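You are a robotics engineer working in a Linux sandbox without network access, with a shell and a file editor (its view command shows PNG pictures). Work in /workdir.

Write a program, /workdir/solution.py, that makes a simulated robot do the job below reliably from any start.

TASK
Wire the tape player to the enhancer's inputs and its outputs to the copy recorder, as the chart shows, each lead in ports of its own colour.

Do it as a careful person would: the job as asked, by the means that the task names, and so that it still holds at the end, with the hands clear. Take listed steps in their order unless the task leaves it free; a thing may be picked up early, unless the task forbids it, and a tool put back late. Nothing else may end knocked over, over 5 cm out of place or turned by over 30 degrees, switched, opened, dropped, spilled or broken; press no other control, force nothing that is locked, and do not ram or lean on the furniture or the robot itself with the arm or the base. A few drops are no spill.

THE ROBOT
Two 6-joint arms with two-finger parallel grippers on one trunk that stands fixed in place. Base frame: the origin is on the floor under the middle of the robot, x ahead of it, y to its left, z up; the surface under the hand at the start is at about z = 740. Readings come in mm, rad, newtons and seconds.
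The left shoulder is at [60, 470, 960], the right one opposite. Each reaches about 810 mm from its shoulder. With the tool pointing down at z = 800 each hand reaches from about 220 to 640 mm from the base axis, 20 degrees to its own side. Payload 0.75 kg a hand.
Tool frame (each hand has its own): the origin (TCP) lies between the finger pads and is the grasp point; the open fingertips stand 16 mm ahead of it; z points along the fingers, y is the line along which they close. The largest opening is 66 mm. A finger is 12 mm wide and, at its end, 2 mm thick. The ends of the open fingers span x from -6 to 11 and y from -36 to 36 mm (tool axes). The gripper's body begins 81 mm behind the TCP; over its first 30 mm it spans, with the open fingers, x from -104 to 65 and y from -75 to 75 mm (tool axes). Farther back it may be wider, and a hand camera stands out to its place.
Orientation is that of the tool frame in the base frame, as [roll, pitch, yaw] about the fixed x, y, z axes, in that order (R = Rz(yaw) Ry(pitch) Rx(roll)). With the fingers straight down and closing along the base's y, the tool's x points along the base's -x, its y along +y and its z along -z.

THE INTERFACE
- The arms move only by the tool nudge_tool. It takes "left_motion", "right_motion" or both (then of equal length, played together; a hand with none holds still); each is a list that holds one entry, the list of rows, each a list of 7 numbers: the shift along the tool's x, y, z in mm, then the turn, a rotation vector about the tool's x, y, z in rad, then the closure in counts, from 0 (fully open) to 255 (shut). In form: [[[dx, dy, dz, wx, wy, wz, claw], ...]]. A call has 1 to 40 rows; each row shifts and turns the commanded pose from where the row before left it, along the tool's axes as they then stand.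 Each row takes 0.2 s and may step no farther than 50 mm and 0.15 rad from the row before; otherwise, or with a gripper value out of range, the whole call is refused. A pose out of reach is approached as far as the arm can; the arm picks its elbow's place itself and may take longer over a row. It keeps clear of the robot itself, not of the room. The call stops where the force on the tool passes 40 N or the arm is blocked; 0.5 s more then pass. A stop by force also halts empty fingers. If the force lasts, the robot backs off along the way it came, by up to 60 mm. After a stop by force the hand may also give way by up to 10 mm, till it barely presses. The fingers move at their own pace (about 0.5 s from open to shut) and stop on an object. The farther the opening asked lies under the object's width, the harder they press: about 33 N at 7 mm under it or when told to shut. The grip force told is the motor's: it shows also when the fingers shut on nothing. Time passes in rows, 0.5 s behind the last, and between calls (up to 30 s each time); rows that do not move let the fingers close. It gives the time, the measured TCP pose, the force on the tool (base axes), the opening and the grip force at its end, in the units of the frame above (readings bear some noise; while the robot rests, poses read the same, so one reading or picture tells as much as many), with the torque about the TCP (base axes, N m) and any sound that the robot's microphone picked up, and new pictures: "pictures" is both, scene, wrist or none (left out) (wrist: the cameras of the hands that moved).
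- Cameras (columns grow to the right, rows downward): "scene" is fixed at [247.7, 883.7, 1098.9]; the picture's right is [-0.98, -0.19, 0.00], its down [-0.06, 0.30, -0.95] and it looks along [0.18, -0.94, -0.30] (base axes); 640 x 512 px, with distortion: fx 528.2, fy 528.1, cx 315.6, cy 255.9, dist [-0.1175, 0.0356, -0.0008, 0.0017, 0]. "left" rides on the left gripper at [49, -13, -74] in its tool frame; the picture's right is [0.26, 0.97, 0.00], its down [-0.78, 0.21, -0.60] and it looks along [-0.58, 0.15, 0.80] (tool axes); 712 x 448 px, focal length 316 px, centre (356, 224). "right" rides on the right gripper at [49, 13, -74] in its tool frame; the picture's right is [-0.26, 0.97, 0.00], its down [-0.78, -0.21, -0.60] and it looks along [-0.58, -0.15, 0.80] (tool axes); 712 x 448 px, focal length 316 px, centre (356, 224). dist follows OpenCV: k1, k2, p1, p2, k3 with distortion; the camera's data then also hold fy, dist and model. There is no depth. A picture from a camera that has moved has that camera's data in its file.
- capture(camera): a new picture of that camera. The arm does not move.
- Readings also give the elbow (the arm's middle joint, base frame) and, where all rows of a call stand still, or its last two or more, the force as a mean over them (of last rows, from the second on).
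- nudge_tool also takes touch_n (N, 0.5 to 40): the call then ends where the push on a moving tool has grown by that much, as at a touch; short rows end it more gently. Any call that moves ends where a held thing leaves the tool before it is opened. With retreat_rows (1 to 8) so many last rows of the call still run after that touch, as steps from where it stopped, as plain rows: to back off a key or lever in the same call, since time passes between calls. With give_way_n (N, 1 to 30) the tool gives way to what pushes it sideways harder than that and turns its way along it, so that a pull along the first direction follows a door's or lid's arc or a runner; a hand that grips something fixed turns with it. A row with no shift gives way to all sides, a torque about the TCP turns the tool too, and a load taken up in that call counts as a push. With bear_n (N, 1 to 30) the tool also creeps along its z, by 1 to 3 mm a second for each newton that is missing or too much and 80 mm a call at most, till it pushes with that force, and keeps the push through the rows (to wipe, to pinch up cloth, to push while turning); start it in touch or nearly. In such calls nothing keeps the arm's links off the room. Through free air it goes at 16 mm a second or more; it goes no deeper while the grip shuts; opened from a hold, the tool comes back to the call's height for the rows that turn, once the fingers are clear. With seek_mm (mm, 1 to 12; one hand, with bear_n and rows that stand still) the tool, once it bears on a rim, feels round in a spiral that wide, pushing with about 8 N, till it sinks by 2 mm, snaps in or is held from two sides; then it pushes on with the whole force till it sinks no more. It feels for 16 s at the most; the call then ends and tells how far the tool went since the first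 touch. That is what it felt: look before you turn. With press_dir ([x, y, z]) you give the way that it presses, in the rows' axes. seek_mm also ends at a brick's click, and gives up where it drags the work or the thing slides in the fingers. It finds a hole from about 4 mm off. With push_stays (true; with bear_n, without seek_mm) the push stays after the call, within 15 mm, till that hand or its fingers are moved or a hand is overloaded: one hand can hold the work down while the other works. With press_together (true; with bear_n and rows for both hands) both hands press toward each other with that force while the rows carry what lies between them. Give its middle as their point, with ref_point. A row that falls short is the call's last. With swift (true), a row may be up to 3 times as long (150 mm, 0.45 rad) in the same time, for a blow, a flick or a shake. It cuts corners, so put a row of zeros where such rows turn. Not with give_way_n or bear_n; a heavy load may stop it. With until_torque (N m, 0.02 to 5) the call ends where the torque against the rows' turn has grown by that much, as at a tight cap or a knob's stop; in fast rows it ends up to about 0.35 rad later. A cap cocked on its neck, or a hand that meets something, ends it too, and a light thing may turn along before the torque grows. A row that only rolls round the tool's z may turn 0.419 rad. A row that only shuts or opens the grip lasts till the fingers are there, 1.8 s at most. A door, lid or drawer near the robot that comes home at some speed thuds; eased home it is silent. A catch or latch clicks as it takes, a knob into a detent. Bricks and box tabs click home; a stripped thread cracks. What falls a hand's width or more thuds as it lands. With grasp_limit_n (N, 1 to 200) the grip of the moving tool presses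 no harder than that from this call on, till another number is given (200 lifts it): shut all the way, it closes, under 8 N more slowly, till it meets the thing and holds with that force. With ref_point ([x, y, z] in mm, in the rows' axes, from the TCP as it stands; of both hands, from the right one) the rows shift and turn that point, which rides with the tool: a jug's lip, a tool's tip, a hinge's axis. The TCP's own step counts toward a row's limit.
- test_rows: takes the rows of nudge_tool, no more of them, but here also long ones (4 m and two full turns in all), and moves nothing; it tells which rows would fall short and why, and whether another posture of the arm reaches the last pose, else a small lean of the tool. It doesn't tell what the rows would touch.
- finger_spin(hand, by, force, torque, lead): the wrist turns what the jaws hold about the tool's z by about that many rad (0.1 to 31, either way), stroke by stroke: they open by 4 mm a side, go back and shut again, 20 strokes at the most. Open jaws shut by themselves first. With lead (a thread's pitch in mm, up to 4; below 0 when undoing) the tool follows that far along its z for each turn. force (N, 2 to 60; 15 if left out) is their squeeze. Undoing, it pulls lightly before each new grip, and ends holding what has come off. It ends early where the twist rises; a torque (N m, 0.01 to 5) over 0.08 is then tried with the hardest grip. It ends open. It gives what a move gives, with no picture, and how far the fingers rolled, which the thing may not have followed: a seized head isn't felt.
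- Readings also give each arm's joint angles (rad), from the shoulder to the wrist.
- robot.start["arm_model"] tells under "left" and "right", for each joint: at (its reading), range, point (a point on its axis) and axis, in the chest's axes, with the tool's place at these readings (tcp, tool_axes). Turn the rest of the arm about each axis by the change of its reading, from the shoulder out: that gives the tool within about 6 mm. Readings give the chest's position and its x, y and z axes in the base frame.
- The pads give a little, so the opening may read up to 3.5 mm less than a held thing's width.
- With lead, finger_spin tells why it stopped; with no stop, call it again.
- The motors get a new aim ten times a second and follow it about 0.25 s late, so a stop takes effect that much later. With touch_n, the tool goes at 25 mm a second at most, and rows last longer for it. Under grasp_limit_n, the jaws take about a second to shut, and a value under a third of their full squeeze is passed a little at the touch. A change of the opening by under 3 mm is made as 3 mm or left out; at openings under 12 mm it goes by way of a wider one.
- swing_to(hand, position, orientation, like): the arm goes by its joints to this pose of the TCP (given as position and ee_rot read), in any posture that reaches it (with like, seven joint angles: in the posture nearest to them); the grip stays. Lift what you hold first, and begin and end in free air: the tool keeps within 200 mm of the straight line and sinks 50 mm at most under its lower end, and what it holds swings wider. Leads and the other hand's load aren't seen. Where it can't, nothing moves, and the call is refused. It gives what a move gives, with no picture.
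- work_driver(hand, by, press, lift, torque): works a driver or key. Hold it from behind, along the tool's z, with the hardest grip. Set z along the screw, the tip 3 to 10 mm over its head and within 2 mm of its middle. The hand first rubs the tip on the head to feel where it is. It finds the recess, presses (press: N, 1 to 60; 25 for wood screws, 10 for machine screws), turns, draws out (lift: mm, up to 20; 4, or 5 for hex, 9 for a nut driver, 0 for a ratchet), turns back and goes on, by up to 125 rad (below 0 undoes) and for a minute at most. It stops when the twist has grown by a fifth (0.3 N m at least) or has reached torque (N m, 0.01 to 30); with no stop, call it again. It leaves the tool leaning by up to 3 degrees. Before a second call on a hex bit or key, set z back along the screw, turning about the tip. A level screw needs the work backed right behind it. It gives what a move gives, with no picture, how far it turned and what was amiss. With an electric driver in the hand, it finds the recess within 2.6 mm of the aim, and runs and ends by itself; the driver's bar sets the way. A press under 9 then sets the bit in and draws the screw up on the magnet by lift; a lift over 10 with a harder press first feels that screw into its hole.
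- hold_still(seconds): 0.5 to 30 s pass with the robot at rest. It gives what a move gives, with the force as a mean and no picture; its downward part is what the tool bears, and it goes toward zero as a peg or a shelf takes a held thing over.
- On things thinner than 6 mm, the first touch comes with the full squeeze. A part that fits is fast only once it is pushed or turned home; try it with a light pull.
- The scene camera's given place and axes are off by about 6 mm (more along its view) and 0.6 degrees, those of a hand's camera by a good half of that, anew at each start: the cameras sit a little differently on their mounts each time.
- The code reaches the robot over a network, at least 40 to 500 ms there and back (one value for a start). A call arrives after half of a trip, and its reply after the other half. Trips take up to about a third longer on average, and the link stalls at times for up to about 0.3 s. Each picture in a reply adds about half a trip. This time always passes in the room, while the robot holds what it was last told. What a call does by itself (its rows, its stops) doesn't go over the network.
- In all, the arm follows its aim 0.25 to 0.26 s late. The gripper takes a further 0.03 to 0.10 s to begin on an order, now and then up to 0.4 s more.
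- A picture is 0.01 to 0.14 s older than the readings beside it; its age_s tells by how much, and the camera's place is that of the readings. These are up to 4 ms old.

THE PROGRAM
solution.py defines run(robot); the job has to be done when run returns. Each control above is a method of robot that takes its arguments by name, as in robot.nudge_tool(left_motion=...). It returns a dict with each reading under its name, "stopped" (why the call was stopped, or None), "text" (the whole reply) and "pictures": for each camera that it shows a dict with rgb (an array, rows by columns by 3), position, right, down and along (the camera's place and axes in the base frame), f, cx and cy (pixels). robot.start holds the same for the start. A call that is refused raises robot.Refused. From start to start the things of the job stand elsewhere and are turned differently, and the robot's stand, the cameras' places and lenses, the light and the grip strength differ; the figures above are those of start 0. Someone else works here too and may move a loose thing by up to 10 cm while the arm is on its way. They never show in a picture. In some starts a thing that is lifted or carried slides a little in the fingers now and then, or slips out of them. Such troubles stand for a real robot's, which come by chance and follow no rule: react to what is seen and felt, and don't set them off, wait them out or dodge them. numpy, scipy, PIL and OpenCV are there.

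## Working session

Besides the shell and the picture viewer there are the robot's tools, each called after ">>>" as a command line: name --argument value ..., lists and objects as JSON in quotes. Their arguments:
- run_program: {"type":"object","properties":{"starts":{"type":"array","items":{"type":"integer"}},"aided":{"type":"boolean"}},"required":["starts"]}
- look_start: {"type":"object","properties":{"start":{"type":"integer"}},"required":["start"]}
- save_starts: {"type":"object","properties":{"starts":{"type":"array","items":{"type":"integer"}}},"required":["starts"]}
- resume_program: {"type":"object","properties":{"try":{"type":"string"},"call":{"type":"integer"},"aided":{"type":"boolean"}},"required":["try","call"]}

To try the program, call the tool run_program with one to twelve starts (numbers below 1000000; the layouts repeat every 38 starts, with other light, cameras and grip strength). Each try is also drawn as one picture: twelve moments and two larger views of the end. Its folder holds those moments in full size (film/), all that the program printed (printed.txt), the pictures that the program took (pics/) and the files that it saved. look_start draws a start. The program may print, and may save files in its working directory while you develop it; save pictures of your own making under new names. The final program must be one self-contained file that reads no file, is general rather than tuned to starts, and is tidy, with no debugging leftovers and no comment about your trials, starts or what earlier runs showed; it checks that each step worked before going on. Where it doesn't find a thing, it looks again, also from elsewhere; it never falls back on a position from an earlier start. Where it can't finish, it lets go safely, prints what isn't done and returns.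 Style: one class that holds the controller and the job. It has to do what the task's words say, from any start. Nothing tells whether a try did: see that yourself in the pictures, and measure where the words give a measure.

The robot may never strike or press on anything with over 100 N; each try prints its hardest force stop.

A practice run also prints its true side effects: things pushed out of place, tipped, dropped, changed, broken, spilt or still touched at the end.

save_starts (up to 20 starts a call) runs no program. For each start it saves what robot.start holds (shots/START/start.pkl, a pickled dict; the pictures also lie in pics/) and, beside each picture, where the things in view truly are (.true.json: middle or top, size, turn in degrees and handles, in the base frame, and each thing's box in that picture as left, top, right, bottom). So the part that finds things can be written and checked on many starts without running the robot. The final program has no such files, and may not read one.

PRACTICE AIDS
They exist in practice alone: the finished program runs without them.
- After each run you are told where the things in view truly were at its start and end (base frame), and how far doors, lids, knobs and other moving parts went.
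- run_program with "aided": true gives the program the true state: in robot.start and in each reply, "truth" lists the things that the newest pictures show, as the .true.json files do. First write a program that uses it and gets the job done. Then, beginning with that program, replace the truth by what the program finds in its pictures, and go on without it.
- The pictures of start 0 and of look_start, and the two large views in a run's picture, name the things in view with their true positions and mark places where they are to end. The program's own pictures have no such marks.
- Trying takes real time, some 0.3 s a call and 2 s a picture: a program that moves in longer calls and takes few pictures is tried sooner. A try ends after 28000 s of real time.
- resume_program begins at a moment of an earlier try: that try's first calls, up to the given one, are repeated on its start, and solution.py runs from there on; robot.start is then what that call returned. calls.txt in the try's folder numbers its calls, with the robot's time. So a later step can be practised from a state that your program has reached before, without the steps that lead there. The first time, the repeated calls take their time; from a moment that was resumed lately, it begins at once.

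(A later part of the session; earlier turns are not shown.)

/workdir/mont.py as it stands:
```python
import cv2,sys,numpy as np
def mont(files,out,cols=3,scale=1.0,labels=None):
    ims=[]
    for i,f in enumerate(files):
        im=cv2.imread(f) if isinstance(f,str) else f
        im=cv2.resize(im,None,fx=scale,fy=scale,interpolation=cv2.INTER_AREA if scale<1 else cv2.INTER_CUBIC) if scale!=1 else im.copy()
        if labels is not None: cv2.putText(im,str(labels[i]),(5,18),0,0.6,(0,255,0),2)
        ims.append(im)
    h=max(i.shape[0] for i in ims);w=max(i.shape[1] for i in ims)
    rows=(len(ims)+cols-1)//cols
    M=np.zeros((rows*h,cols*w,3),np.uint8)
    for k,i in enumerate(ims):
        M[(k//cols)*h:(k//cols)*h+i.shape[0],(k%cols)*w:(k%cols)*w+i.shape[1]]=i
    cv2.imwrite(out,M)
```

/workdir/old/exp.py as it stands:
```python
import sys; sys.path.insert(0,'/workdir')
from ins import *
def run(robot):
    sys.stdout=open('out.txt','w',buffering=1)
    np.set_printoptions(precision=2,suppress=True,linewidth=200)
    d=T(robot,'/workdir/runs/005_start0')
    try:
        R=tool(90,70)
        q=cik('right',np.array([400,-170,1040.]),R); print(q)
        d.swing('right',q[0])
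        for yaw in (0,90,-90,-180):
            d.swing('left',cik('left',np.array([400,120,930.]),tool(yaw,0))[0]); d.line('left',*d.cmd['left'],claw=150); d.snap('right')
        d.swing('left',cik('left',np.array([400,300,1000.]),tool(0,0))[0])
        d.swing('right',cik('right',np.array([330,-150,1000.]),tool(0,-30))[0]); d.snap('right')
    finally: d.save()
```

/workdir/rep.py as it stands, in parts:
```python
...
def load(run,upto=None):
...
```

```bash
cd /workdir && sed -n 420,964p job.py | cut -c1-220 | head -290
```

```text
        rows = [row + [self.claw[hand]] for row in rows.tolist()]
        for first in range(0, len(rows), 40):
            if not self.nudge(hand, rows[first:first + 40]):
                return False
        self.aim[hand] = aims[-1]
        return True

    def glide(self, hand, postures, pace=40):
        """Moves through postures in straight joint paths, starting and ending gently."""
        postures = [self.joints(hand)] + list(postures)
        aims = [self.aim[hand]] + [self.aim_for(hand, q, np.tanh((q - before) / 0.01))
                                   for before, q in zip(postures, postures[1:])]
        dense = np.vstack([np.linspace(a, b, 30) for a, b in zip(aims, aims[1:])])
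        places, axes = forward(hand, dense)
        cost = np.maximum(np.linalg.norm(np.diff(places, axis=0), axis=1) / pace,
                          Rotation.from_matrix(axes[:-1].transpose(0, 2, 1) @ axes[1:]).magnitude() / 0.14)
        cost = np.r_[0, np.cumsum(np.maximum(cost, np.abs(np.diff(dense, axis=0)).max(1) / 0.16) + 1e-9)]
        count = int(np.ceil(cost[-1] + 2))
        speed = np.minimum(1, np.minimum(np.arange(1, count + 1), np.arange(count, 0, -1)) / 3)
        marks = np.cumsum(speed) / speed.sum() * cost[-1]
        return self.play(hand, np.array([np.interp(marks, cost, joint) for joint in dense.T]).T)

    def travel(self, hand, goal, held=None, pace=40):
        """Goes to a posture on the lowest way that is clear of the obstacles."""
        start, opening = self.joints(hand), self.state[hand + '_grip_width']
        ends = self.clearance(hand, [start, goal], opening, held)

        def shifted(q, shift):
            place, axes = forward(hand, q)
            return self.shift_to(hand, q, place + shift)

        best = None
        for rise in (0, 25, 50, 80, 120, 170):
            for back in (0, 40):
                shift = np.array([-back, 0, rise])
                for marks in ((0.5,), (0.15, 0.5, 0.85), (0.0, 0.5, 1.0)):
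                    way = [start] + [shifted(start + mark * (goal - start), shift) for mark in marks] + [goal]
                    dense = np.vstack([np.linspace(a, b, 8) for a, b in zip(way, way[1:])])
                    places = forward(hand, dense)[0]
                    wanted = np.minimum(20, np.minimum(ends[0] + 0.2 * np.linalg.norm(places - places[0], axis=1),
                                                       ends[1] + 0.2 * np.linalg.norm(places - places[-1], axis=1)))
                    spare = (self.clearance(hand, dense, opening, held) - wanted).min()
                    if best is None or spare > best[0]:
                        best = spare, way
                    if spare > -1:
                        return self.glide(hand, way[1:], pace)
        return self.glide(hand, best[1][1:], pace)

    def shift_to(self, hand, q, place):
        """The posture near q, with the same wrist angles, that brings the tool as near to a place as it reaches."""
        q = q.copy()
        for _ in range(5):
            places = forward(hand, q + np.vstack([np.zeros(6), 1e-4 * np.eye(6)[:3]]))[0]
            slope = (places[1:] - places[0]).T / 1e-4
            q[:3] += np.linalg.solve(slope.T @ slope + 1500 * np.eye(3), slope.T @ (place - places[0]))
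            q[2] = max(q[2], 0.4)
        return q

    def look_at(self, hand, target, distance, heading, lean, above=0.42):
        """Takes a picture of a target from a given side, if the hand can get there."""
        axes = attitude(heading, lean)
        offset, turned = self.mount(hand)
        q = self.solve(hand, target - axes @ (offset + distance * turned @ unit(np.array([0, -above, 1]))), axes)
        if q is None or self.clearance(hand, q, 66)[0] < 25:
            return None
        self.claw[hand] = 0
        self.travel(hand, q)
        return self.look(hand)

    def look_down(self, hand, target, heading):
        """Takes a picture of a place on the table from as straight above as the hand can."""
        for swerve in (0, -30, 30, -60, 60, -90, 90, -135, 135, 180):
            for distance, lean in ((190, 0), (190, 15), (240, 0), (240, -15), (240, 25)):
                view = self.look_at(hand, target, distance, heading + swerve, lean, 0.36)
                if view:
                    return view
        return self.look(hand)

    def park(self, hand):
        self.travel(hand, PARKED)

    def survey_ports(self):
        """Finds the ports from afar, then looks at them from many sides to calibrate the arms."""
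        for hand in HANDS:
            self.swing(hand, PARKED)
        for overviews in OVERVIEWS:
            for hand, side in HANDS.items():
                for across, distance, heading, lean in overviews:
                    ahead = np.median([s['place'][0] for s in self.sightings()] + [500])
                    self.look_at(hand, np.array([ahead, side * across, PORT_HEIGHT]), distance, side * heading, lean)
                self.park(hand)
            if self.map_ports():
                break
        else:
            return False
        self.refine()
        for hand, (deck, enhancer) in (('right', self.rows[:1:-1]), ('left', self.rows[:2])):
            side = HANDS[hand]
            for distance, heading, lean in ((200, 30, 28), (190, -15, 25), (200, -55, 28)):
                self.look_at(hand, deck[1]['place'], distance, side * heading, lean)
            for distance, heading, lean in ((200, -25, 24), (230, -80, 20), (200, -170, -60), (190, -200, -55)):
                self.look_at(hand, enhancer[1]['place'], distance, side * heading, lean, 0.33)
            self.refine()
            self.sweep(hand)
            if hand == 'right':
                self.park(hand)
        self.refine()
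        return True

    def sweep(self, hand):
        """Pictures of this hand's half of the table before the devices."""
        side = HANDS[hand]
        middle = (self.rows[1][2]['place'] + self.rows[2][0]['place']) / 2
        views = []
        for before, across, heading, lean in ((150, 40, -90, -5), (115, 220, -90, -15), (185, 400, -90, -20)):
            target = np.array([middle[0] - before, middle[1] + side * across, TABLE])
            views.append(self.look_at(hand, target, 370, side * heading, lean, 0.1))
        return views

    def sightings(self):
        """All discs seen so far that lie at about the ports' height."""
        found = []
        for view in self.views:
            origin, axes = self.camera(view)
            for colour, middle, distance in view['discs']:
                ray = axes @ unit(np.r_[middle, 1])
                if abs(origin[2] + distance * ray[2] - PORT_HEIGHT) < 25 + 0.1 * distance:
                    found.append(dict(view=view, colour=colour, middle=middle, distance=distance,
                                      origin=origin, ray=ray, place=origin + distance * ray))
        return found

    def cluster(self, sightings, radius):
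        """Groups sightings of one colour that lie together into ports."""
        places = np.array([s['place'] for s in sightings]).reshape(-1, 3)
        colours = np.array([s['colour'] for s in sightings])
        near = (np.linalg.norm(places[:, None] - places, axis=2) < radius) & (colours[:, None] == colours)
        ports = []
        while near.size and near.sum(1).max() >= 2:
            members = np.flatnonzero(near[near.sum(1).argmax()])
            place = np.median(places[members], 0)
            ports.append(dict(colour=str(colours[members[0]]), place=place, axis=None, filled=False, seen=[sightings[i] for i in members]))
            taken = (np.linalg.norm(places - place, axis=1) < 1.3 * radius) & (colours == colours[members[0]])
            taken[members] = True
            near[taken] = near[:, taken] = False
        return ports

    def adjust(self, ports, slack):
        """Fits the joints' offsets, the cameras' mounts and the ports' places to the sightings."""
        seen = [s for port in ports for s in port['seen']]
        which = np.array([i for i, port in enumerate(ports) for _ in port['seen']])
        readings, hands, focal = (np.array([s['view'][key] for s in seen]) for key in ('reading', 'hand', 'focal'))
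        middles, distances = (np.array([s[key] for s in seen]) for key in ('middle', 'distance'))
        normals = np.array([np.zeros(3) if ports[i]['axis'] is None else ports[i]['axis'] for i in which])
        first = np.array([port['place'] for port in ports])

        def misfit(x):
            places = x[24:].reshape(-1, 3)
            local, normal = np.zeros((2, len(seen), 3))
            for hand, error in zip(HANDS, x[:24].reshape(2, 12) * ERROR_SPREAD):
                own = hands == hand
                place, axes = forward(hand, readings[own] + error[:6])
                offset, turned = self.mount(hand, error)
                local[own] = np.einsum('nij,ni->nj', axes @ turned, places[which[own]] - place - axes @ offset)
                normal[own] = np.einsum('nij,ni->nj', axes @ turned, normals[own])
            oval = local * local[:, 2:] - DISC ** 2 / 4 * (np.sum(normal ** 2, 1)[:, None] * UP - normal * normal[:, 2:])
            pixels = (oval[:, :2] / oval[:, 2:] - middles) * focal[:, None] / 0.8
            size = np.log(np.linalg.norm(local, axis=1) / distances) / 0.05
            return np.r_[np.c_[pixels, size].ravel(), x[:24], (places[:, 2] - PORT_HEIGHT) / ZS, (places - first).ravel() / 100]

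        x = np.r_[np.ravel([self.error[hand] / ERROR_SPREAD for hand in HANDS]), first.ravel()]
        for scale in slack:
            r = misfit(x)
            slope = np.array([misfit(x + 1e-4 * e) - r for e in np.eye(len(x))]).T / 1e-4
            weight = np.ones(len(r))
            weight[:3 * len(seen)] = np.repeat(1 / (1 + (r[:3 * len(seen)].reshape(-1, 3) ** 2).sum(1) / scale ** 2), 3)
            x -= np.linalg.solve(slope.T @ (slope * weight[:, None]), slope.T @ (weight * r))
        for hand, error in zip(HANDS, x[:24].reshape(2, 12) * ERROR_SPREAD):
            self.error[hand] = error
        for port, place in zip(ports, x[24:].reshape(-1, 3)):
            port['place'] = place
        self.fit = misfit(x)[:3 * len(seen)].reshape(-1, 3)

    def map_ports(self):
        """Finds the four rows of ports, from left to right, in the pictures taken so far."""
        self.error = {hand: np.zeros(12) for hand in HANDS}
        sightings = self.sightings()
        own = {hand: self.cluster([s for s in sightings if s['view']['hand'] == hand], 42) for hand in HANDS}
        if not all(own.values()):
            return False
        self.adjust(own['left'] + own['right'], (30, 20, 10, 5, 3, 3))
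        swings = np.radians(np.arange(-6, 6.1, 0.25))
        turned = {}
        for hand, side in HANDS.items():
            pivot = SHOULDER * [1, side, 1]
            turned[hand] = pivot + np.array([p['place'] - pivot for p in own[hand]]) @ turn(2, side * swings)
        alike = np.array([[a['colour'] == b['colour'] for b in own['right']] for a in own['left']])
        apart = np.linalg.norm(turned['left'][:, None, :, None] - turned['right'][None, :, None], axis=-1)
        votes = (alike * np.exp(-(apart / 20) ** 2)).sum((2, 3)) - 60 * np.add.outer(swings ** 2, swings ** 2)
        for hand, best in zip(HANDS, np.unravel_index(votes.argmax(), votes.shape)):
            self.error[hand][0] += swings[best]
        for radius in (35, 22):
            ports = self.cluster(self.sightings(), radius)
            self.adjust(ports, (10, 5, 3, 3))
        ports = [port for i, port in enumerate(ports)
                 if all(np.linalg.norm(port['place'] - better['place']) > DISC for better in ports[:i])]
        ports.sort(key=lambda port: -port['place'][1])
        rows = []
        for middle in ports:
            gaps = [np.linalg.norm(port['place'] - middle['place']) for port in ports]
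            row = [port for port, gap in zip(ports, gaps) if gap < 1.15 * PITCH]
            if sorted(port['colour'] for port in row) == sorted(COLOURS) and row[1] is middle:
                rows.append(row)
        if len(rows) != 4:
            return False
        self.rows, self.ports = rows, sum(rows, [])
        self.orient_ports()
        return True

    def orient_ports(self):
        for number, row in enumerate(self.rows):
            for port in row:
                port['axis'] = -UP if number in (1, 2) else unit(np.cross(row[0]['place'] - row[2]['place'], UP))

    def refine(self):
        sightings = self.sightings()
        for port in self.ports:
            port['seen'] = [s for s in sightings if s['colour'] == port['colour']
                            and np.linalg.norm(np.cross(port['place'] - s['origin'], s['ray'])) < 15
                            and np.linalg.norm(port['place'] - s['place']) < 10 + 0.1 * s['distance']]
        self.adjust(self.ports, (8, 4, 2.5, 2.5))
        self.orient_ports()

    def chart(self, views):
        """A plan of the table at a pixel a millimetre: how red, yellow, white and dark it is, and where it was seen."""
        grid = np.dstack([np.indices(CHART_SIZE).transpose(1, 2, 0) + CHART_CORNER, np.full(CHART_SIZE, LYING)])
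        chart, sharpest = np.zeros(CHART_SIZE + (5,), np.float32), np.zeros(CHART_SIZE)
        corners = np.array([(x, y, z) for x in (-1, 1) for y in (-1, 1) for z in (-1, 1)])
        for view in views:
            origin, axes = self.camera(view)
            offset, turned = self.mount(view['hand'])
            free = np.ones(view['rgb'].shape[:2], np.float32)
            free[[0, -1]] = free[:, [0, -1]] = 0
            for side in (-1, 1):
                local = (finger_corners(side, view['opening']).reshape(-1, 3) - offset) @ turned
                outline = cv2.convexHull(np.int32(local[:, :2] / np.maximum(local[:, 2:], 5) * view['focal'] + view['centre']))
                cv2.fillConvexPoly(free, outline, 0)
            local = (grid - origin) @ axes
            pixels = local[..., :2] / np.maximum(local[..., 2:], 1) * view['focal'] + view['centre']
            seen = np.uint8(sample(cv2.erode(free, np.ones((7, 7), np.uint8)), pixels) > 0.99)
            for middle, box_axes, half in self.obstacles():
                points = middle + corners * half @ box_axes.T
                stretch = (origin[2] - LYING) / np.maximum(origin[2] - np.maximum(points[:, 2:], LYING), 10)
                shadow = (origin + stretch * (points - origin))[:, :2] - CHART_CORNER
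                cv2.fillConvexPoly(seen, cv2.convexHull(np.int32(shadow[:, ::-1])), 0)
            if seen.sum() < 2000:
                continue
            image = cv2.GaussianBlur(view['rgb'].astype(np.float32), (0, 0), 0.6) + 3
            distance = np.linalg.norm(local, axis=2)
            sharpness = seen * (origin[2] - LYING) / distance ** 2
            logs = np.log(sample(image, pixels))
            r, g, b = np.moveaxis(logs - np.median(logs[sharpness > 0.35 * sharpness.max()], 0), 2, 0)
            tints = np.dstack([ramp(r - g, 0.25, 0.6) * ramp(r, -0.5, -0.1),
                               ramp(g - b, 0.3, 0.8) * ramp(g - r, -0.3, -0.1) * ramp(g, -0.1, 0.25),
                               ramp(b, 0.45, 0.85) * ramp(g - r, 0.02, 0.14)]).astype(np.float32) * seen[..., None]
            tints = cv2.morphologyEx(tints, cv2.MORPH_TOPHAT, np.ones((23, 23), np.uint8))
            sharpness *= ramp(cv2.distanceTransform(seen, cv2.DIST_L2, 3), 0, 25)
            better = sharpness > sharpest
            chart[better] = np.dstack([tints, ramp(-r, 0.1, 0.7), seen])[better]
            sharpest[better] = sharpness[better]
        return chart

    def settle(self, hand, goal, before, tolerance, point, axis):
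        """Comes to a posture again and again from one side, correcting the aim till a point of the tool is in line."""
        way = np.where(goal > before, 1, -1)
        back = -way * np.maximum(np.abs(goal - before), BACKLASH)
        lead = self.aim_for(hand, goal, way) - goal
        for trial in range(9):
            q = goal if trial else (goal + before) / 2
            if not self.play(hand, q + lead + np.outer([1, 1, 0.55, 0.2, 0], back)):
                return False
            places, axes = forward(hand, [q, self.joints(hand)])
            miss = np.subtract(*(places + axes @ point))
            log('   settle', miss)
            if trial and np.linalg.norm(np.cross(miss, axis)) < tolerance * (1 + trial / 8) and abs(miss @ axis) < 2.5:
                return True
            lead += (q - self.joints(hand)) * (0.5 if trial else 0.9)
        return True

    def set_claw(self, hand, claw):
        self.claw[hand] = claw
```

```bash
cd /workdir && sed -n 710,964p job.py; cat harness.py exp.py; cat o.sh; ls
```

```text
        self.nudge(hand, [[0] * 6 + [claw]] * 2)
        return self.state[hand + '_grip_width']

    def grasp_pose(self, plug, lean, roll):
        """The pose in which the fingertips touch the table on both sides of a plug, and how it then sits in them."""
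        axes = attitude(np.degrees(plug['heading']), lean, roll)
        tips = np.vstack([finger_corners(side, 22)[0] for side in (-1, 1)])
        depth = (plug['place'][2] - TABLE + (tips @ axes[2]).min() - 3 * axes[2, 0]) / axes[2, 2]
        held = dict(colour=plug['colour'], middle=np.array([3, 0, depth]), axis=np.r_[direction(plug['heading']), 0] @ axes)
        return plug['place'] - axes @ held['middle'], axes, held

    def seat_pose(self, held, port, swivel, gap):
        """The pose that holds a plug in line with a port, its tip a gap before it."""
        def frame(axis, side):
            normal = unit(np.cross(axis, side))
            return np.array([axis, np.cross(normal, axis), normal]).T

        side = spin(np.radians(swivel) * port['axis']) @ [0, -1 if port['axis'][2] else 1, 0]
        axes = frame(port['axis'], side) @ frame(held['axis'], [0, 1, 0]).T
        return port['place'] - (gap + TIP) * port['axis'] - axes @ held['middle'], axes

    def ease(self, hand, poses, opening):
        """Rates poses by the room about the hand and the bend of the joints; None if one cannot be taken."""
        postures = [self.solve(hand, *pose) for pose in poses]
        if any(q is None for q in postures):
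            return None
        postures = np.array(postures)
        room = self.clearance(hand, postures, opening).min()
        if room < 2:
            return None
        return min(room, 10) / 4 + 5 * min(postures[:, 4].min(), 0.7) + 4 * min(postures[:, 2].min(), 0.8), postures[0]

    def plan_seating(self, hand, held, port, start):
        """The best swivel of the hand about a port's axis, with its rating."""
        plans = []
        for swivel in range(-70, 71, 10) if port['axis'][2] else range(-30, 31, 10):
            rated = self.ease(hand, [self.seat_pose(held, port, swivel, gap) for gap in (-13, 30)], 20)
            if rated:
                plans.append((rated[0] - abs(swivel) / 25 - 0.3 * np.abs(rated[1] - start).max(), swivel))
        return max(plans, default=None)

    def grasps(self, hand, plug, leans, rolls):
        """The ways in which a hand can take a plug, as (rating, lean, roll, posture, how it is held)."""
        for lean in leans:
            for roll in rolls:
                place, axes, held = self.grasp_pose(plug, lean, roll)
                rated = self.ease(hand, [(place + rise * UP, axes) for rise in (-1, 62)], 29)
                if rated:
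                    yield rated[0] - abs(roll) / 4, lean, roll, rated[1], held

    def plan_direct(self, hand, plug, port):
        """The best lean and roll for taking a plug straight to a port, with their rating."""
        plans = []
        for rating, lean, roll, q, held in self.grasps(hand, plug, (32, 37, 42) if port['axis'][2] else (22, 28, 34, 40), (0, -7, 7)):
            seating = self.plan_seating(hand, held, port, q)
            if seating:
                plans.append((rating + seating[0] - abs(lean - 36) / 30, lean, roll))
        return max(plans, default=None)

    def inspect(self, hand, held):
        """Measures in a picture how the plug sits in the fingers; None if it is not there."""
        view = self.look(hand)
        offset, turned = self.mount(hand)
        across = np.cross(held['axis'], [0, 1, 0])
        middle, axis, contrast = fit_plug(
            view, held['colour'], (held['middle'] - offset) @ turned, held['axis'] @ turned,
            np.array([3 * held['axis'], 2 * across, [0, 1.5, 0]]) @ turned, np.array([0.14 * across, [0, 0.03, 0]]) @ turned)
        log('  inspect', len(self.views), offset + turned @ middle, np.degrees(np.arcsin(turned @ axis))[1:], round(float(contrast), 2), self.state[hand + '_grip_width'])
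        if contrast < 0.48 or self.state[hand + '_grip_width'] < 7:
            return None
        return dict(held, middle=offset + turned @ middle, axis=turned @ axis)

    def find_hole(self, view, port):
        """Where a close picture shows the hole of a port; None if it is hidden."""
        origin, axes = self.camera(view)
        steps = np.arange(-7, 7.1, 0.2)
        places = port['place'] + np.stack(np.meshgrid(steps, steps), -1).reshape(-1, 2) @ basis(port['axis'])[:, :2].T
        ring = direction(np.linspace(0, 2 * np.pi, 12, endpoint=False)) @ basis(port['axis'])[:, :2].T
        local = (places[:, None] + np.vstack([0.9 * ring, 3.2 * ring]) - origin) @ axes
        red = sample(cv2.GaussianBlur(view['rgb'][..., 0].astype(np.float32), (0, 0), 0.8),
                     local[..., :2] / local[..., 2:] * view['focal'] + view['centre'])
        depth = (red[:, 12:].min(1) - red[:, :12].max(1)) / (red[:, 12:].mean(1) + 10)
        if depth.max() < 0.25:
            return None
        return places[depth > 0.8 * depth.max()].mean(0)

    def pick(self, hand, plug, lean, roll):
        """Takes a plug from the table after a closer look, and tells how it should sit in the fingers."""
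        view = self.look_down(hand, plug['place'], np.degrees(plug['heading']))
        near = [other for other in find_plugs(self.chart([view])) if other['colour'] == plug['colour']
                and np.linalg.norm(other['place'] - plug['place']) < 20 and np.cos(other['heading'] - plug['heading']) > 0.8]
        log(' near', len(self.views), [(p['place'] - plug['place'], round(np.degrees(p['heading'] - plug['heading'])), round(float(p['score']), 2)) for p in near])
        if not near:
            return None
        place, axes, held = self.grasp_pose(near[0], lean, roll)
        low, over, high, top = postures = [self.solve(hand, place + rise * UP, axes) for rise in (-3, 18, 38, 60)]
        if any(q is None for q in postures):
            return None
        self.claw[hand] = AJAR
        self.travel(hand, top)
        if not self.settle(hand, over, high, 1.2, held['middle'], UP):
            return None
        drop = (low - over) * (forward(hand, self.joints(hand))[0][2] - place[2] + 3) / 21
        self.play(hand, self.aim[hand] + np.outer([0.4, 0.7, 0.9, 1], drop))
        miss = forward(hand, self.joints(hand))[0] - place
        width = self.set_claw(hand, SHUT)
        log('  down', miss, self.state[hand + '_contact_force'], 'width', width)
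        if not 8.5 < width < 14:
            self.set_claw(hand, AJAR)
        self.glide(hand, [top], 20)
        return held if self.claw[hand] == SHUT else None

    def push(self, hand, held, port, swivel):
        """Brings the pin to the hole and pushes along its axis, harder step by step; tells whether it snapped in."""
        def posture(depth):
            return self.solve(hand, *self.seat_pose(held, port, swivel, -depth))

        def reached():
            place, axes = forward(hand, self.joints(hand))
            return (place + axes @ tip - port['place']) @ basis(port['axis'])

        tip = held['middle'] + TIP * held['axis']
        away, near, home = (posture(depth) for depth in (-24, -4, 14))
        if away is None or near is None or home is None or not self.settle(hand, near, away, 0.7, tip, port['axis']):
            return False
        start, step = self.aim[hand], (home - near) / 18
        places, axes = forward(hand, near + np.vstack([np.zeros(6), 1e-5 * np.eye(6)]))
        tips = places + axes @ tip
        newton = (tips[1:] - tips[0]) @ port['axis'] / 1e-5 / STIFFNESS
        self.play(hand, start + np.outer([2, 4, 6, 8], step))
        depth, snapped, trail = 4, False, [reached()]
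        for force in (2, 4, 7, 10, 13, 16, 19, 22, 25):
            depth = np.clip(reached()[2] + 2, depth, 13)
            going = self.play(hand, np.linspace(self.aim[hand], start + (depth + 4) * step + force * newton, 4)[1:])
            snapped = 'snap' in self.state['text']
            trail.append(round(reached()[2], 1))
            if snapped or not going or force >= 7 and reached()[2] < 0.3 * force + 1:
                break
        log('  push', trail, reached(), force, self.state[hand + '_contact_force'], extra(self.state))
        self.play(hand, np.linspace(self.aim[hand], start + (min(reached()[2], 14) + 4) * step, 4)[1:])
        if not snapped:
            self.play(hand, np.linspace(self.aim[hand], start + away - near, 5)[1:])
        return snapped

    def insert(self, hand, held, port):
        """Carries the plug to its port, pushes it home and lets go."""
        held = self.inspect(hand, held)
        for attempt, miss in enumerate(np.r_[np.zeros((2, 2)), 1.7 * direction(np.radians([90, 270, 0, 180]))]):
            plan = held and self.plan_seating(hand, held, port, self.joints(hand))
            log(' seating', plan)
            if not plan:
                return False
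            self.travel(hand, self.solve(hand, *self.seat_pose(held, port, plan[1], 20)), held, 25)
            held = self.inspect(hand, held)
            if held is None:
                return False
            hole = self.find_hole(self.views[-1], port)
            log('  hole', None if hole is None else (hole - port['place']) @ basis(port['axis']))
            place = (port['place'] if hole is None else hole) + basis(port['axis'])[:, :2] @ miss
            if self.push(hand, held, dict(port, place=place), plan[1]):
                port['filled'] = True
                self.set_claw(hand, AJAR)
                place, axes = forward(hand, self.joints(hand))
                self.glide(hand, [self.shift_to(hand, self.joints(hand), place - back * axes[:, 2] + rise * UP)
                                  for back, rise in ((35, 0), (70, 15))], 20)
                return True
        return False

    def put_down(self, hand, held, port, chart, origin, heading, lean):
        """Lays the plug on a bare spot of the table from which its own hand can take it straight to its port."""
        owner = port['hand']
        bare = cv2.distanceTransform(np.uint8((chart[..., :3].max(2) < 0.3) & (chart[..., 4] > 0)), cv2.DIST_L2, 3)
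        deck = self.rows[0 if owner == 'left' else 3][1]['place']
        places = np.stack(np.meshgrid(np.arange(max(270, deck[0] - 230), deck[0] - 60, 15),
                                      port['place'][1] + np.arange(-255, 256, 15)), -1).reshape(-1, 2)
        places = places[np.abs(places[:, 1] - deck[1] + HANDS[owner] * 100) < 220]
        room = np.minimum(on_chart(bare, places), 35)
        natural = np.radians(90 * HANDS[owner] * (-1 if port['axis'][2] else 1))
        choices = []
        for swerve in np.radians([0, -30, 30, -60, 60]):
            costs = np.linalg.norm(places - origin[:2], axis=1) / 100 - room / 8 + abs(swerve) - np.cos(natural + swerve - heading)
            choices += [(cost, *place, natural + swerve) for cost, place in zip(costs, places)]
        for _, x, y, heading in sorted(choices)[:400]:
            spot = dict(colour=held['colour'], place=np.array([x, y, LYING]), heading=heading)
            place, axes, _ = self.grasp_pose(spot, lean, 0)
            rated = self.ease(hand, [(place + rise * UP, axes) for rise in (2, 50)], 29)
            plan = rated and self.plan_direct(owner, spot, port)
            if plan and plan[0] > 15.5 and plan[2] == 0:
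                break
        else:
            log('no spot')
            return
        log(' spot', spot, plan)
        low, high = (self.solve(hand, place + rise * UP, axes) for rise in (2, 50))
        self.travel(hand, high, held, 25)
        self.glide(hand, [low], 12)
        self.set_claw(hand, AJAR)
        self.glide(hand, [high], 20)

    def loose_plugs(self, hand):
        """A fresh chart of this hand's side, and the plugs lying there whose leads belong to it."""
        chart = self.chart([view for view in self.sweep(hand) if view])
        divide = (self.rows[1][2]['place'][1] + self.rows[2][0]['place'][1]) / 2
        plugs = find_plugs(chart)
        for plug in plugs:
            cable = plug['cable'] = trace(chart, plug)
            onward = unit(cable[-1] - plug['place'][:2])
            middle = cable[36] if len(cable) > 36 else cable[-1] + 3.5 * (36 - len(cable)) * onward
            plug['side'] = HANDS[hand] * (middle[1] - divide)
        plugs = [plug for plug in plugs if plug['side'] > -40 and len(plug['cable']) > 3]
        log('plugs', len(self.views), ' '.join('%s(%d,%d,%d;%d,%d)' % (p['colour'][0], *p['place'][:2], np.degrees(p['heading']), len(p['cable']), p['side']) for p in plugs))
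        return chart, plugs

    def wire(self, hand, deck, enhancer):
        for port in deck + enhancer:
            port['hand'] = hand
        for _ in range(14):
            ports = [port for port in deck if not port['filled']] or [port for port in enhancer if not port['filled']][:1]
            if not ports:
                return
            chart, plugs = self.loose_plugs(hand)
            plans = []
            for port in ports:
                own = [plug for plug in plugs if plug['colour'] == port['colour']]
                if own:
                    plug = max(own, key=lambda plug: plug['side'] if port['axis'][2] else HANDS[hand] * plug['place'][1])
                    plan = self.plan_direct(hand, plug, port) or max(
                        (grasp[:3] for grasp in self.grasps(hand, plug, range(-20, 41, 10), range(-28, 29, 7))), default=None)
                    if plan:
                        plans.append((plan, plug, port))
            if not plans:
                log('no plan')
                return
            (rating, lean, roll), plug, port = max(plans, key=lambda plan: plan[0])
            log('plan', port['colour'], self.ports.index(port) if 0 else port['place'], plug['place'], round(rating, 1), lean, roll)
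            held = self.pick(hand, plug, lean, roll)
            if held and not (rating > 10 and self.insert(hand, held, port)) and self.state[hand + '_grip_width'] > 2:
                self.put_down(hand, held, port, chart, plug['place'], plug['heading'], lean)

    def run(self):
        if self.survey_ports():
            log('surveyed', len(self.views), self.ports[1]['place'], self.ports[5]['place'], self.ports[10]['place'], np.abs(self.fit[:, :2]).mean())
            self.wire('left', self.rows[0], self.rows[1])
            self.park('left')
            self.wire('right', self.rows[3], self.rows[2][::-1])
            self.park('right')
        log('filled', [int(port['filled']) for port in self.ports])


def log(*a):
    print(*a)


def extra(r):
    return [l for l in r['text'].split('\n') if not l.startswith(('t:', 'left', 'right', 'chest', 'stops'))]


class Spy:
    def __init__(s, robot):
        s.rb = robot; s.start = robot.start; s.Refused = robot.Refused; s.log = []; s.job = None
    def __getattr__(s, name):
        def call(**kw):
            r = getattr(s.rb, name)(**kw)
            s.log.append(dict(name=name, kw=kw, r=r))
            return r
        return call
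    def save(s):
        import pickle
        pickle.dump((s.start, s.log), open('log.pkl', 'wb'))


def restore(robot, run):
    import pickle, sys
    sys.stdout = open('out.txt', 'w', buffering=1)
    np.set_printoptions(precision=1, suppress=True, linewidth=200, legacy='1.25')
    s, L = pickle.load(open('/workdir/runs/' + run + '/log.pkl', 'rb'))
    spy = Spy(robot); now = spy.start; spy.start = s
    j = Job(spy)
    j.error, j.rows = pickle.load(open('/workdir/runs/' + run + '/cal.pkl', 'rb')); j.ports = sum(j.rows, [])
    for l in L[:53]:
        r = l['r']
        if 'left_joint angles' in r: j.state = r
        for h, p in r['pictures'].items(): j.keep(h, p)
    j.state = robot.hold_still(seconds=0.5)
    for h in HANDS:
        w = j.state[h + '_grip_width']; j.claw[h] = 0 if w > 50 else AJAR if w > 20 else SHUT
        j.swing(h, j.joints(h))
    return j, spy

def run(robot):
    import sys,pickle,copy
    sys.stdout=open('out.txt','w',buffering=1)
    np.set_printoptions(precision=1,suppress=True,linewidth=200,legacy='1.25')
    spy=Spy(robot); j=Job(spy)
    global log
    log=lambda *a: print(len(spy.log),*a)
    try:
        j.run()
    except Exception:
        import traceback; traceback.print_exc(file=sys.stdout)
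    finally:
        spy.save()
        pickle.dump((j.error,[[{k:v for k,v in p.items() if k!='seen'} for p in r] for r in j.rows]),open('cal.pkl','wb'))
#!/bin/bash
grep -v "settle" runs/$1/out.txt | cut -c1-${2:-220}
__pycache__
calib.py
dev.py
e1.py
exp.py
f0.txt
f4.txt
fake.py
fit.py
harness.py
hole.py
idk.py
ih.py
ins.py
job.py
kin.py
mont.py
o.sh
old
pics
ports.py
pt.py
rect.py
rep.py
runs
shots
show.py
solution.py
start0
t.py
v
vis.py
```

```bash
cd /workdir; cat rep.py pt.py fake.py; ls runs | tail -20; ls shots | wc -l; nproc; free -g
```

```text
import pickle,glob,sys,importlib
from job import *
from mont import mont
np.set_printoptions(precision=2,suppress=True,linewidth=200)
def load(run,upto=None):
    s,L=pickle.load(open(run+'/log.pkl','rb'))
    class Rb: start=s
    j=Job(Rb); truth={}
    def tr(r):
        for t in r.get('truth',[]): truth[(t['name'],*np.round(np.array(t['centre'])/1))]=t
    tr(s)
    for i,l in enumerate(L[:upto]):
        r=l['r']; tr(r)
        if 'left_joint angles' in r: j.state=r
        for h,p in r['pictures'].items():
            if h!='scene': v=j.keep(h,p); v['truth']=r.get('truth',[]); v['call']=i
    j.truth=list(truth.values()); j.L=L
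    return j
def gam(rgb,g=0.7): return (255*(np.clip(rgb[...,::-1],0,255)/255.)**g).astype('uint8')
def loadc(run):
    j=load(run); j.error,j.rows=pickle.load(open(run+'/cal.pkl','rb')); j.ports=sum(j.rows,[]); return j
def loadc(run):
    j=load(run); j.error,j.rows=pickle.load(open(run+'/cal.pkl','rb')); j.ports=sum(j.rows,[]); return j
from rep import *
import time
def draw(j,ch,plugs,truth=(),tr=True):
    im=ch[...,0:1]*[0,0,255]+ch[...,1:2]*[0,220,255]+ch[...,2:3]*[255,255,255]+ch[...,4:5]*50*(1-ch[...,3:4])+(1-ch[...,4:5])*[60,0,0]
    im=np.clip(im,0,255).astype('uint8').copy()
    P=lambda p:tuple(np.int32(np.round((np.array(p)[:2]-CHART_CORNER)[::-1])).tolist())
    for p in plugs:
        cv2.arrowedLine(im,P(p['place']),P(p['place'][:2]+35*direction(p['heading'])),(0,255,0),1)
        if tr:
            t=trace(ch,p)
            for a in t[::2]: cv2.circle(im,P(a),1,(255,120,0),-1)
            cv2.circle(im,P(t[-1]),5,(255,0,255),1)
    return im[::-1,::-1]
def cmp(plugs,truth):
    T=[t for t in truth if 'plug' in t['name']]; out=[]
    for p in plugs:
        c=p['place'][:2]+2*direction(p['heading'])
        d=[np.linalg.norm(c-t['centre'][:2]) if t['name'].startswith(p['colour']) else 999 for t in T]
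        t=T[int(np.argmin(d))]; out.append(f"{p['colour'][0]} {p['shape']:.2f}/{p['tail']:.2f} "+(f"{min(d):.1f} {(np.degrees(p['heading'])-t['yaw']+90)%180-90:.0f}" if min(d)<15 else str(c.round())))
    return ' | '.join(out)
if __name__=='__main__':
    ims=[]
    for run in sorted(glob.glob('runs/014*')):
        j=loadc(run); V=[v for h in HANDS for v in [v for v in j.views if v['hand']==h][-3:]]
        t=time.time(); ch=j.chart(V); t1=time.time(); plugs=find_plugs(ch); print(run,len(plugs),round(t1-t,1),round(time.time()-t1,1),cmp(plugs,j.truth))
        ims.append(draw(j,ch,plugs)[130:,100:-100])
    mont(ims,'v/a.png',1)
from rep import *
import time
class Fake:
    """kinematic stand-in for dry runs"""
    Refused=Exception
    def __init__(s,start): s.start=start; s.st=dict(start); s.st['text']=''; s.t=0
    def set(s,h,p,R):
        q=inverse(h,p,R); assert q is not None,(p,); s.st=dict(s.st); s.st[h+'_joint angles']=list(np.insert(q+np.radians([0,1,.55,0,0,0]),2,0)); s.st[h+'_cmd']=(p,R)
    def swing_to(s,hand,position,orientation,like): s.set(hand,np.array(position),Rotation.from_euler('xyz',orientation).as_matrix()); return s.st
    def nudge_tool(s,**kw):
        h='left' if 'left_motion' in kw else 'right'; p,R=s.st[h+'_cmd']
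        for r in kw[h+'_motion'][0]:
            assert np.linalg.norm(r[:3])<50 and np.linalg.norm(r[3:6])<.15,r
            p=p+R@r[:3]; R=R@spin(r[3:6]); s.t+=.2
        s.set(h,p,R); return s.st
    def capture(s,camera): return {'pictures':{camera:{**s.start['pictures'][camera],'rgb':np.zeros((448,712,3),np.uint8)}}}
if __name__=='__main__':
  for run in sorted(glob.glob('runs/013*')):
    j=load(run); j.map_ports(); j.refine(); f=j.robot=Fake(j.robot.start); j.map_ports=lambda:True; j.refine=lambda:0
    la=j.look_at; ok=[]
    def w(*a): v=la(*a); ok.append(int(v is not None)); return v
    j.look_at=w; t=time.time(); j.survey_ports(); print(run,ok,round(f.t),round(time.time()-t,1))
013_start1
013_start13
013_start2
013_start3
013_start5
013_start7
014_start45
014_start47
014_start51
014_start54
015_start51
016_start51
017_start51
018_start51
019_start51
020_start51
021_start51
022_start45
022_start47
022_start51
38
2
               total        used        free      shared  buff/cache   available
Mem:               3           0           3           0           0           3
Swap:              0           0           0
```

```bash
cd /workdir && ./o.sh 022_start45 200 2>/dev/null | tail -90 || ls runs | grep 022
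```

```text
164 plan white [534.3  81.9 790.2] [373.4 -27.6 746.5] 15.7 32 0
166  near 51 [(array([0.1, 0.2, 0. ]), -1, 1.3)]
171   down [ 1.8  0.4 -1.1] [-4.0, 5.1, 3.9] width 11.6
173   inspect 52 [ 2.6  0.1 11.8] [ 0.  32.2] 0.73 11.4
173  seating (7.663664500190962, 0)
175   inspect 53 [ 2.3 -0.1 11. ] [-0.4 29.7] 0.96 11.4
175   hole [-0.7  0.6  0. ]
184   push [array([-1.4, -1. ,  1.5]), 1.2, 1.2, 0.8] [-2.7 -1.4  0.8] 7 [-2.6, 0.1, 11.2] []
186  seating (8.200315637688375, 0)
188   inspect 54 [ 3.2  0.3 11.6] [ 0.9 33.5] 0.98 11.6
188   hole [-0.5 -0.4  0. ]
198   push [array([-0.6, -1.1,  1.3]), 3.5, 4.6, 7.6, 9.2, 14.0] [-0.9 -0.9 14. ] 13 [-0.7, 0.4, 12.9] ['heard: snap']
207 plugs 57 y(289,5,258;77,213) r(235,73,261;74,243)
207 plan yellow [532.   37.  790.1] [289.4   5.9 746.5] 16.0 42 0
209  near 58 [(array([-0. , -0.2,  0. ]), 1, 1.3)]
215   down [ 1.3 -0.9 -1.6] [-3.4, 4.2, 6.4] width 11.4
217   inspect 59 [ 2.9  0.3 12.6] [ 0.6 42.2] 0.79 11.2
217  seating (7.619453323141804, 0)
219   inspect 60 [ 2.5  0.  11.5] [ 0.3 38.2] 0.9 11.2
219   hole None
226   push [array([-1.3, -1.5,  1.6]), 0.8, 1.1, 1.0] [-2.3 -1.4  1. ] 7 [-5.4, 5.7, 10.6] []
228  seating (8.163716707011817, 0)
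230   inspect 61 [ 3.6  0.4 12.1] [ 1.  42.3] 0.9 11.2
230   hole [-0.3 -0.1 -0. ]
240   push [array([-0.6,  1.7,  0.9]), 2.0, 2.0, 3.8, 8.6, 10.6, 13.7] [-1.3 -0.5 13.7] 16 [2.5, -2.0, 16.8] ['heard: snap']
249 plugs 64 r(232,71,255;73,238)
249 plan red [529.7  -7.9 789.9] [233.   71.8 746.5] 6.1 0 -7
251  near 65 [(array([-0.3,  2. ,  0. ]), 5, 1.29)]
256   down [-0.1 -0.1 -0.4] [-1.1, 1.4, 7.1] width 11.6
257  spot {'colour': 'red', 'place': array([300. ,  82.1, 746.5]), 'heading': -1.5707963267948966} (15.524386306128719, 42, 0)
267 plugs 68 r(295,75,278;72,244)
267 plan red [529.7  -7.9 789.9] [295.   75.1 746.5] 14.8 42 0
269  near 69 [(array([0.2, 0.7, 0. ]), 2, 1.3)]
275   down [ 0.3 -0.8 -0.8] [-2.5, 1.2, 2.9] width 11.6
277   inspect 70 [ 2.5  0.1 12.9] [ 0.9 42.3] 0.73 11.6
277  seating (7.5307348374884375, 0)
279   inspect 71 [ 3.   0.  12.3] [ 0.5 42.6] 0.87 11.6
279   hole None
289   push [array([-1.6,  0.7,  1.5]), 3.0, 6.3, 8.1, 9.5, 14.3] [-1.4 -0.4 14.3] 13 [2.9, -3.6, 14.8] ['heard: snap']
299 plugs 74 w(261,-426,268;78,225) y(443,-110,89;81,233) r(460,-376,269;81,169) w(275,-82,89;79,211) r(452,-27,88;81,150) y(434,-453,265;81,263)
299 plan white [ 494.6 -390.6  789.6] [ 261.2 -426.9  746.5] 14.9 40 0
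301  near 75 [(array([ 1.6, -3.4,  0. ]), 1, 1.3)]
306   down [ 1.3  0.1 -0.2] [-5.1, 4.8, 19.3] width 11.6
308   inspect 76 [ 4.5  0.  11.6] [-1.3 40.7] 0.74 11.6
308  seating (6.071925418673531, -30)
310   inspect 77 [ 2.8 -0.4 14.3] [-1.7 39.6] 0.89 11.6
310   hole None
321   push [array([ 1.1, -1.6,  3.9]), 5.9, 7.4, 10.3, 11.3, 11.6, 12.2, 16.5] [ 0.6 -1.4 16.5] 19 [-15.5, 0.0, -1.1] ['heard: snap']
330 plugs 80 w(277,-131,106;78,256) r(461,-376,269;26,180) r(452,-26,90;81,149) y(445,-107,87;47,231) y(435,-453,260;81,265)
330 plan yellow [ 493.3 -346.1  789.7] [ 435.2 -453.5  746.5] 9.1 -20 0
332  near 81 [(array([ 1. , -3.1,  0. ]), 8, 1.3)]
337   down [-0.  -0.9 -0.1] [-6.3, 0.0, 13.8] width 11.6
338  spot {'colour': 'yellow', 'place': array([ 390. , -451.1,  746.5]), 'heading': -1.5707963267948966} (15.870408725024504, 34, 0)
348 plugs 84 w(276,-132,106;77,257) y(389,-448,268;81,281) r(453,-374,267;81,169) r(451,-28,90;81,151) y(444,-109,88;81,237)
348 plan yellow [ 493.3 -346.1  789.7] [ 389.8 -448.   746.5] 15.9 34 0
350  near 85 [(array([ 0.2, -2.2,  0. ]), -2, 1.29)]
356   down [ 1.4 -0.2 -0.4] [-5.8, 1.8, 10.1] width 11.4
358   inspect 86 [ 3.4 -0.2 14.1] [-0.6 34.6] 0.89 11.4
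358  seating (6.83491743522066, -30)
360   inspect 87 [ 3.7 -0.1 13.7] [-0.8 35. ] 0.83 11.4
360   hole [ 0.8 -0.5  0. ]
373   push [array([ 0.1, -0.6,  2.9]), 4.6, 6.8, 10.2, 11.8, 12.5, 16.5] [ 0.8 -0.8 16.5] 16 [-13.8, 0.2, -2.0] ['heard: snap']
382 plugs 90 w(277,-132,106;78,255) r(452,-28,90;81,152) y(444,-110,88;81,234) r(434,-365,264;80,167)
382 plan red [ 491.8 -301.4  789.8] [ 435.  -365.8  746.5] 4.2 20 14
384  near 91 [(array([-0.8, -3. ,  0. ]), -5, 1.17)]
389   down [ 1.9 -1.5  3. ] [-2.3, -0.8, 13.5] width 11.4
390  spot {'colour': 'red', 'place': array([ 375. , -406.4,  746.5]), 'heading': -1.5707963267948966} (15.997604544475564, 34, 0)
391     ! ['heard: pop']
400 plugs 94 w(280,-156,93;77,281) y(439,-122,63;81,230) y(422,-386,-7;81,285) r(454,-39,80;81,165) r(376,-389,266;81,198)
400 plan red [ 491.8 -301.4  789.8] [ 376.9 -389.7  746.5] 16.1 40 0
402  near 95 [(array([ 0.5, -2.6,  0. ]), 1, 1.2)]
407   down [2.  1.1 0.4] [-0.5, -0.5, 7.3] width 12.6
409   inspect 96 [ 0.9 -0.6 15. ] [-0.2 36.1] 0.77 12.4
409  seating (7.609109642707197, -20)
411   inspect 97 [ 0.9 -0.8 15.6] [-0.9 36.3] 0.68 12.4
411   hole None
422   push [array([ 0.8, -0.2,  3.5]), 4.7, 7.5, 10.3, 11.8, 12.4, 13.0, 16.8] [-0.4 -0.6 16.8] 19 [-16.4, -2.1, -1.3] ['heard: snap']
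431 plugs 100 w(280,-156,114;79,263) y(438,-118,59;58,232) r(454,-39,81;72,156)
431 plan white [ 522.4 -157.3  789.7] [ 280.9 -156.6  746.5] 16.2 37 0
433  near 101 [(array([ 0.1, -0.9,  0. ]), -1, 1.3)]
438     ! ['stopped in row 1 (right hand): the force on the tool passed its limit at 41 N (the readings are from after the stop); the commanded pose is now the measured one']
438   down [ 0.6 -0.2  0.5] [-0.5, 0.4, 0.6] width 11.6
440   inspect 102 [ 2.7 -0.5 15.6] [ 0.2 36.6] 1.06 11.4
440  seating (7.549550381748131, 10)
442   inspect 103 [ 3.9 -0.3 14. ] [-0.6 37.3] 1.08 11.4
442   hole [0.2 0.4 0. ]
450   push [array([-1.6,  0.4,  3.1]), 4.7, 5.3, 8.1, 10.0, 15.3] [-1.7  0.9 15.3] 13 [1.2, 0.6, 11.5] ['heard: snap']
459 plugs 106 r(484,2,73;12,106)
459 no plan
460 filled [1, 1, 1, 1, 1, 1, 0, 0, 1, 1, 1, 1]
```

```bash
cd /workdir && ls runs/022_start45 runs/022_start45/film | head -40; cat runs/022_start45/printed.txt | tail -60 | cut -c1-250; ls shots/7; python3 -c "
import json;d=json.load(open('shots/7/pics/'+[f for f in __import__('os').listdir('shots/7/pics') if 'scene.true' in f][0]));print(json.dumps(d)[:2500])"
```

```text
runs/022_start45:
cal.pkl
calls.txt
film
film.png
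log.pkl
out.txt
pics
printed.txt
solution.py

runs/022_start45/film:
00_0s.png
01_42s.png
02_70s.png
03_112s.png
04_168s.png
05_234s.png
06_290s.png
07_400s.png
08_555s.png
09_725s.png
10_806s.png
11_929s.png
pics
start.pkl
{"time_s": 0.0, "things": [{"name": "red lead", "centre": [341.0, 278.0, 747.0], "corners": [[278.0, 141.0, 747.0], [278.0, 141.0, 747.0], [384.0, 423.0, 746.0], [384.0, 423.0, 746.0]], "top_z": 757.0, "box": [237, 319, 364, 418]}, {"name": "red plug", "centre": [392.0, 445.0, 746.0], "size": [13.0, 13.0, 50.0], "yaw": 144.0, "tilt": 90, "foot_top_z": [740.0, 753.0], "box": [207, 414, 240, 441]}, {"name": "red plug", "centre": [269.0, 119.0, 747.0], "size": [13.0, 13.0, 50.0], "yaw": -156.0, "tilt": 89, "foot_top_z": [740.0, 753.0], "box": [361, 308, 379, 321]}, {"name": "yellow lead", "centre": [325.0, 168.0, 742.0], "corners": [[286.0, 21.0, 746.0], [286.0, 21.0, 746.0], [349.0, 316.0, 746.0], [349.0, 316.0, 746.0]], "top_z": 746.0, "box": [291, 288, 371, 373]}, {"name": "yellow plug", "centre": [354.0, 338.0, 746.0], "size": [13.0, 13.0, 50.0], "yaw": 77.0, "tilt": 90, "foot_top_z": [740.0, 753.0], "box": [271, 370, 292, 393]}, {"name": "yellow plug", "centre": [281.0, -2.0, 746.0], "size": [13.0, 13.0, 50.0], "yaw": 157.0, "tilt": 90, "foot_top_z": [740.0, 753.0], "box": [369, 278, 381, 290]}, {"name": "white lead", "centre": [386.0, 151.0, 742.0], "corners": [[368.0, 0.0, 746.0], [368.0, 0.0, 746.0], [388.0, 301.0, 746.0], [388.0, 301.0, 746.0]], "top_z": 746.0, "box": [260, 278, 331, 363]}, {"name": "white plug", "centre": [389.0, 324.0, 746.0], "size": [13.0, 13.0, 50.0], "yaw": 145.0, "tilt": 90, "foot_top_z": [740.0, 753.0], "box": [253, 360, 270, 382]}, {"name": "white plug", "centre": [366.0, -23.0, 746.0], "size": [13.0, 13.0, 50.0], "yaw":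 167.0, "tilt": 90, "foot_top_z": [740.0, 753.0], "box": [329, 268, 339, 279]}, {"name": "white lead", "centre": [270.0, -257.0, 742.0], "corners": [[268.0, -105.0, 746.0], [258.0, -407.0, 746.0], [258.0, -407.0, 746.0], [268.0, -105.0, 746.0]], "top_z": 746.0, "box": [381, 219, 413, 262]}, {"name": "white plug", "centre": [269.0, -82.0, 746.0], "size": [13.0, 13.0, 50.0], "yaw": 9.0, "tilt": 90, "foot_top_z": [740.0, 753.0], "box": [383, 261, 392, 272]}, {"name": "white plug", "centre": [257.0, -430.0, 746.0], "size": [13.0, 13.0, 50.0], "yaw": 10.0, "tilt": 90, "foot_top_z": [740.0, 753.0], "box": [406, 213, 413, 220]}, {"name": "red lead", "centre": [458.0, -201.0, 743.0], "corners": [[447.0, -48.0, 746.0], [457.0, -355.0, 748.0], [457.0, -355.0, 748.0], [447.0, -48.0, 746.0]], "top_z": 748.0, "box": [293, 217, 334, 263]}, {"name": "red plug", "centre": [447.0, -25.0, 746.0], "size": [13.0, 13.0, 50.0], "y
```

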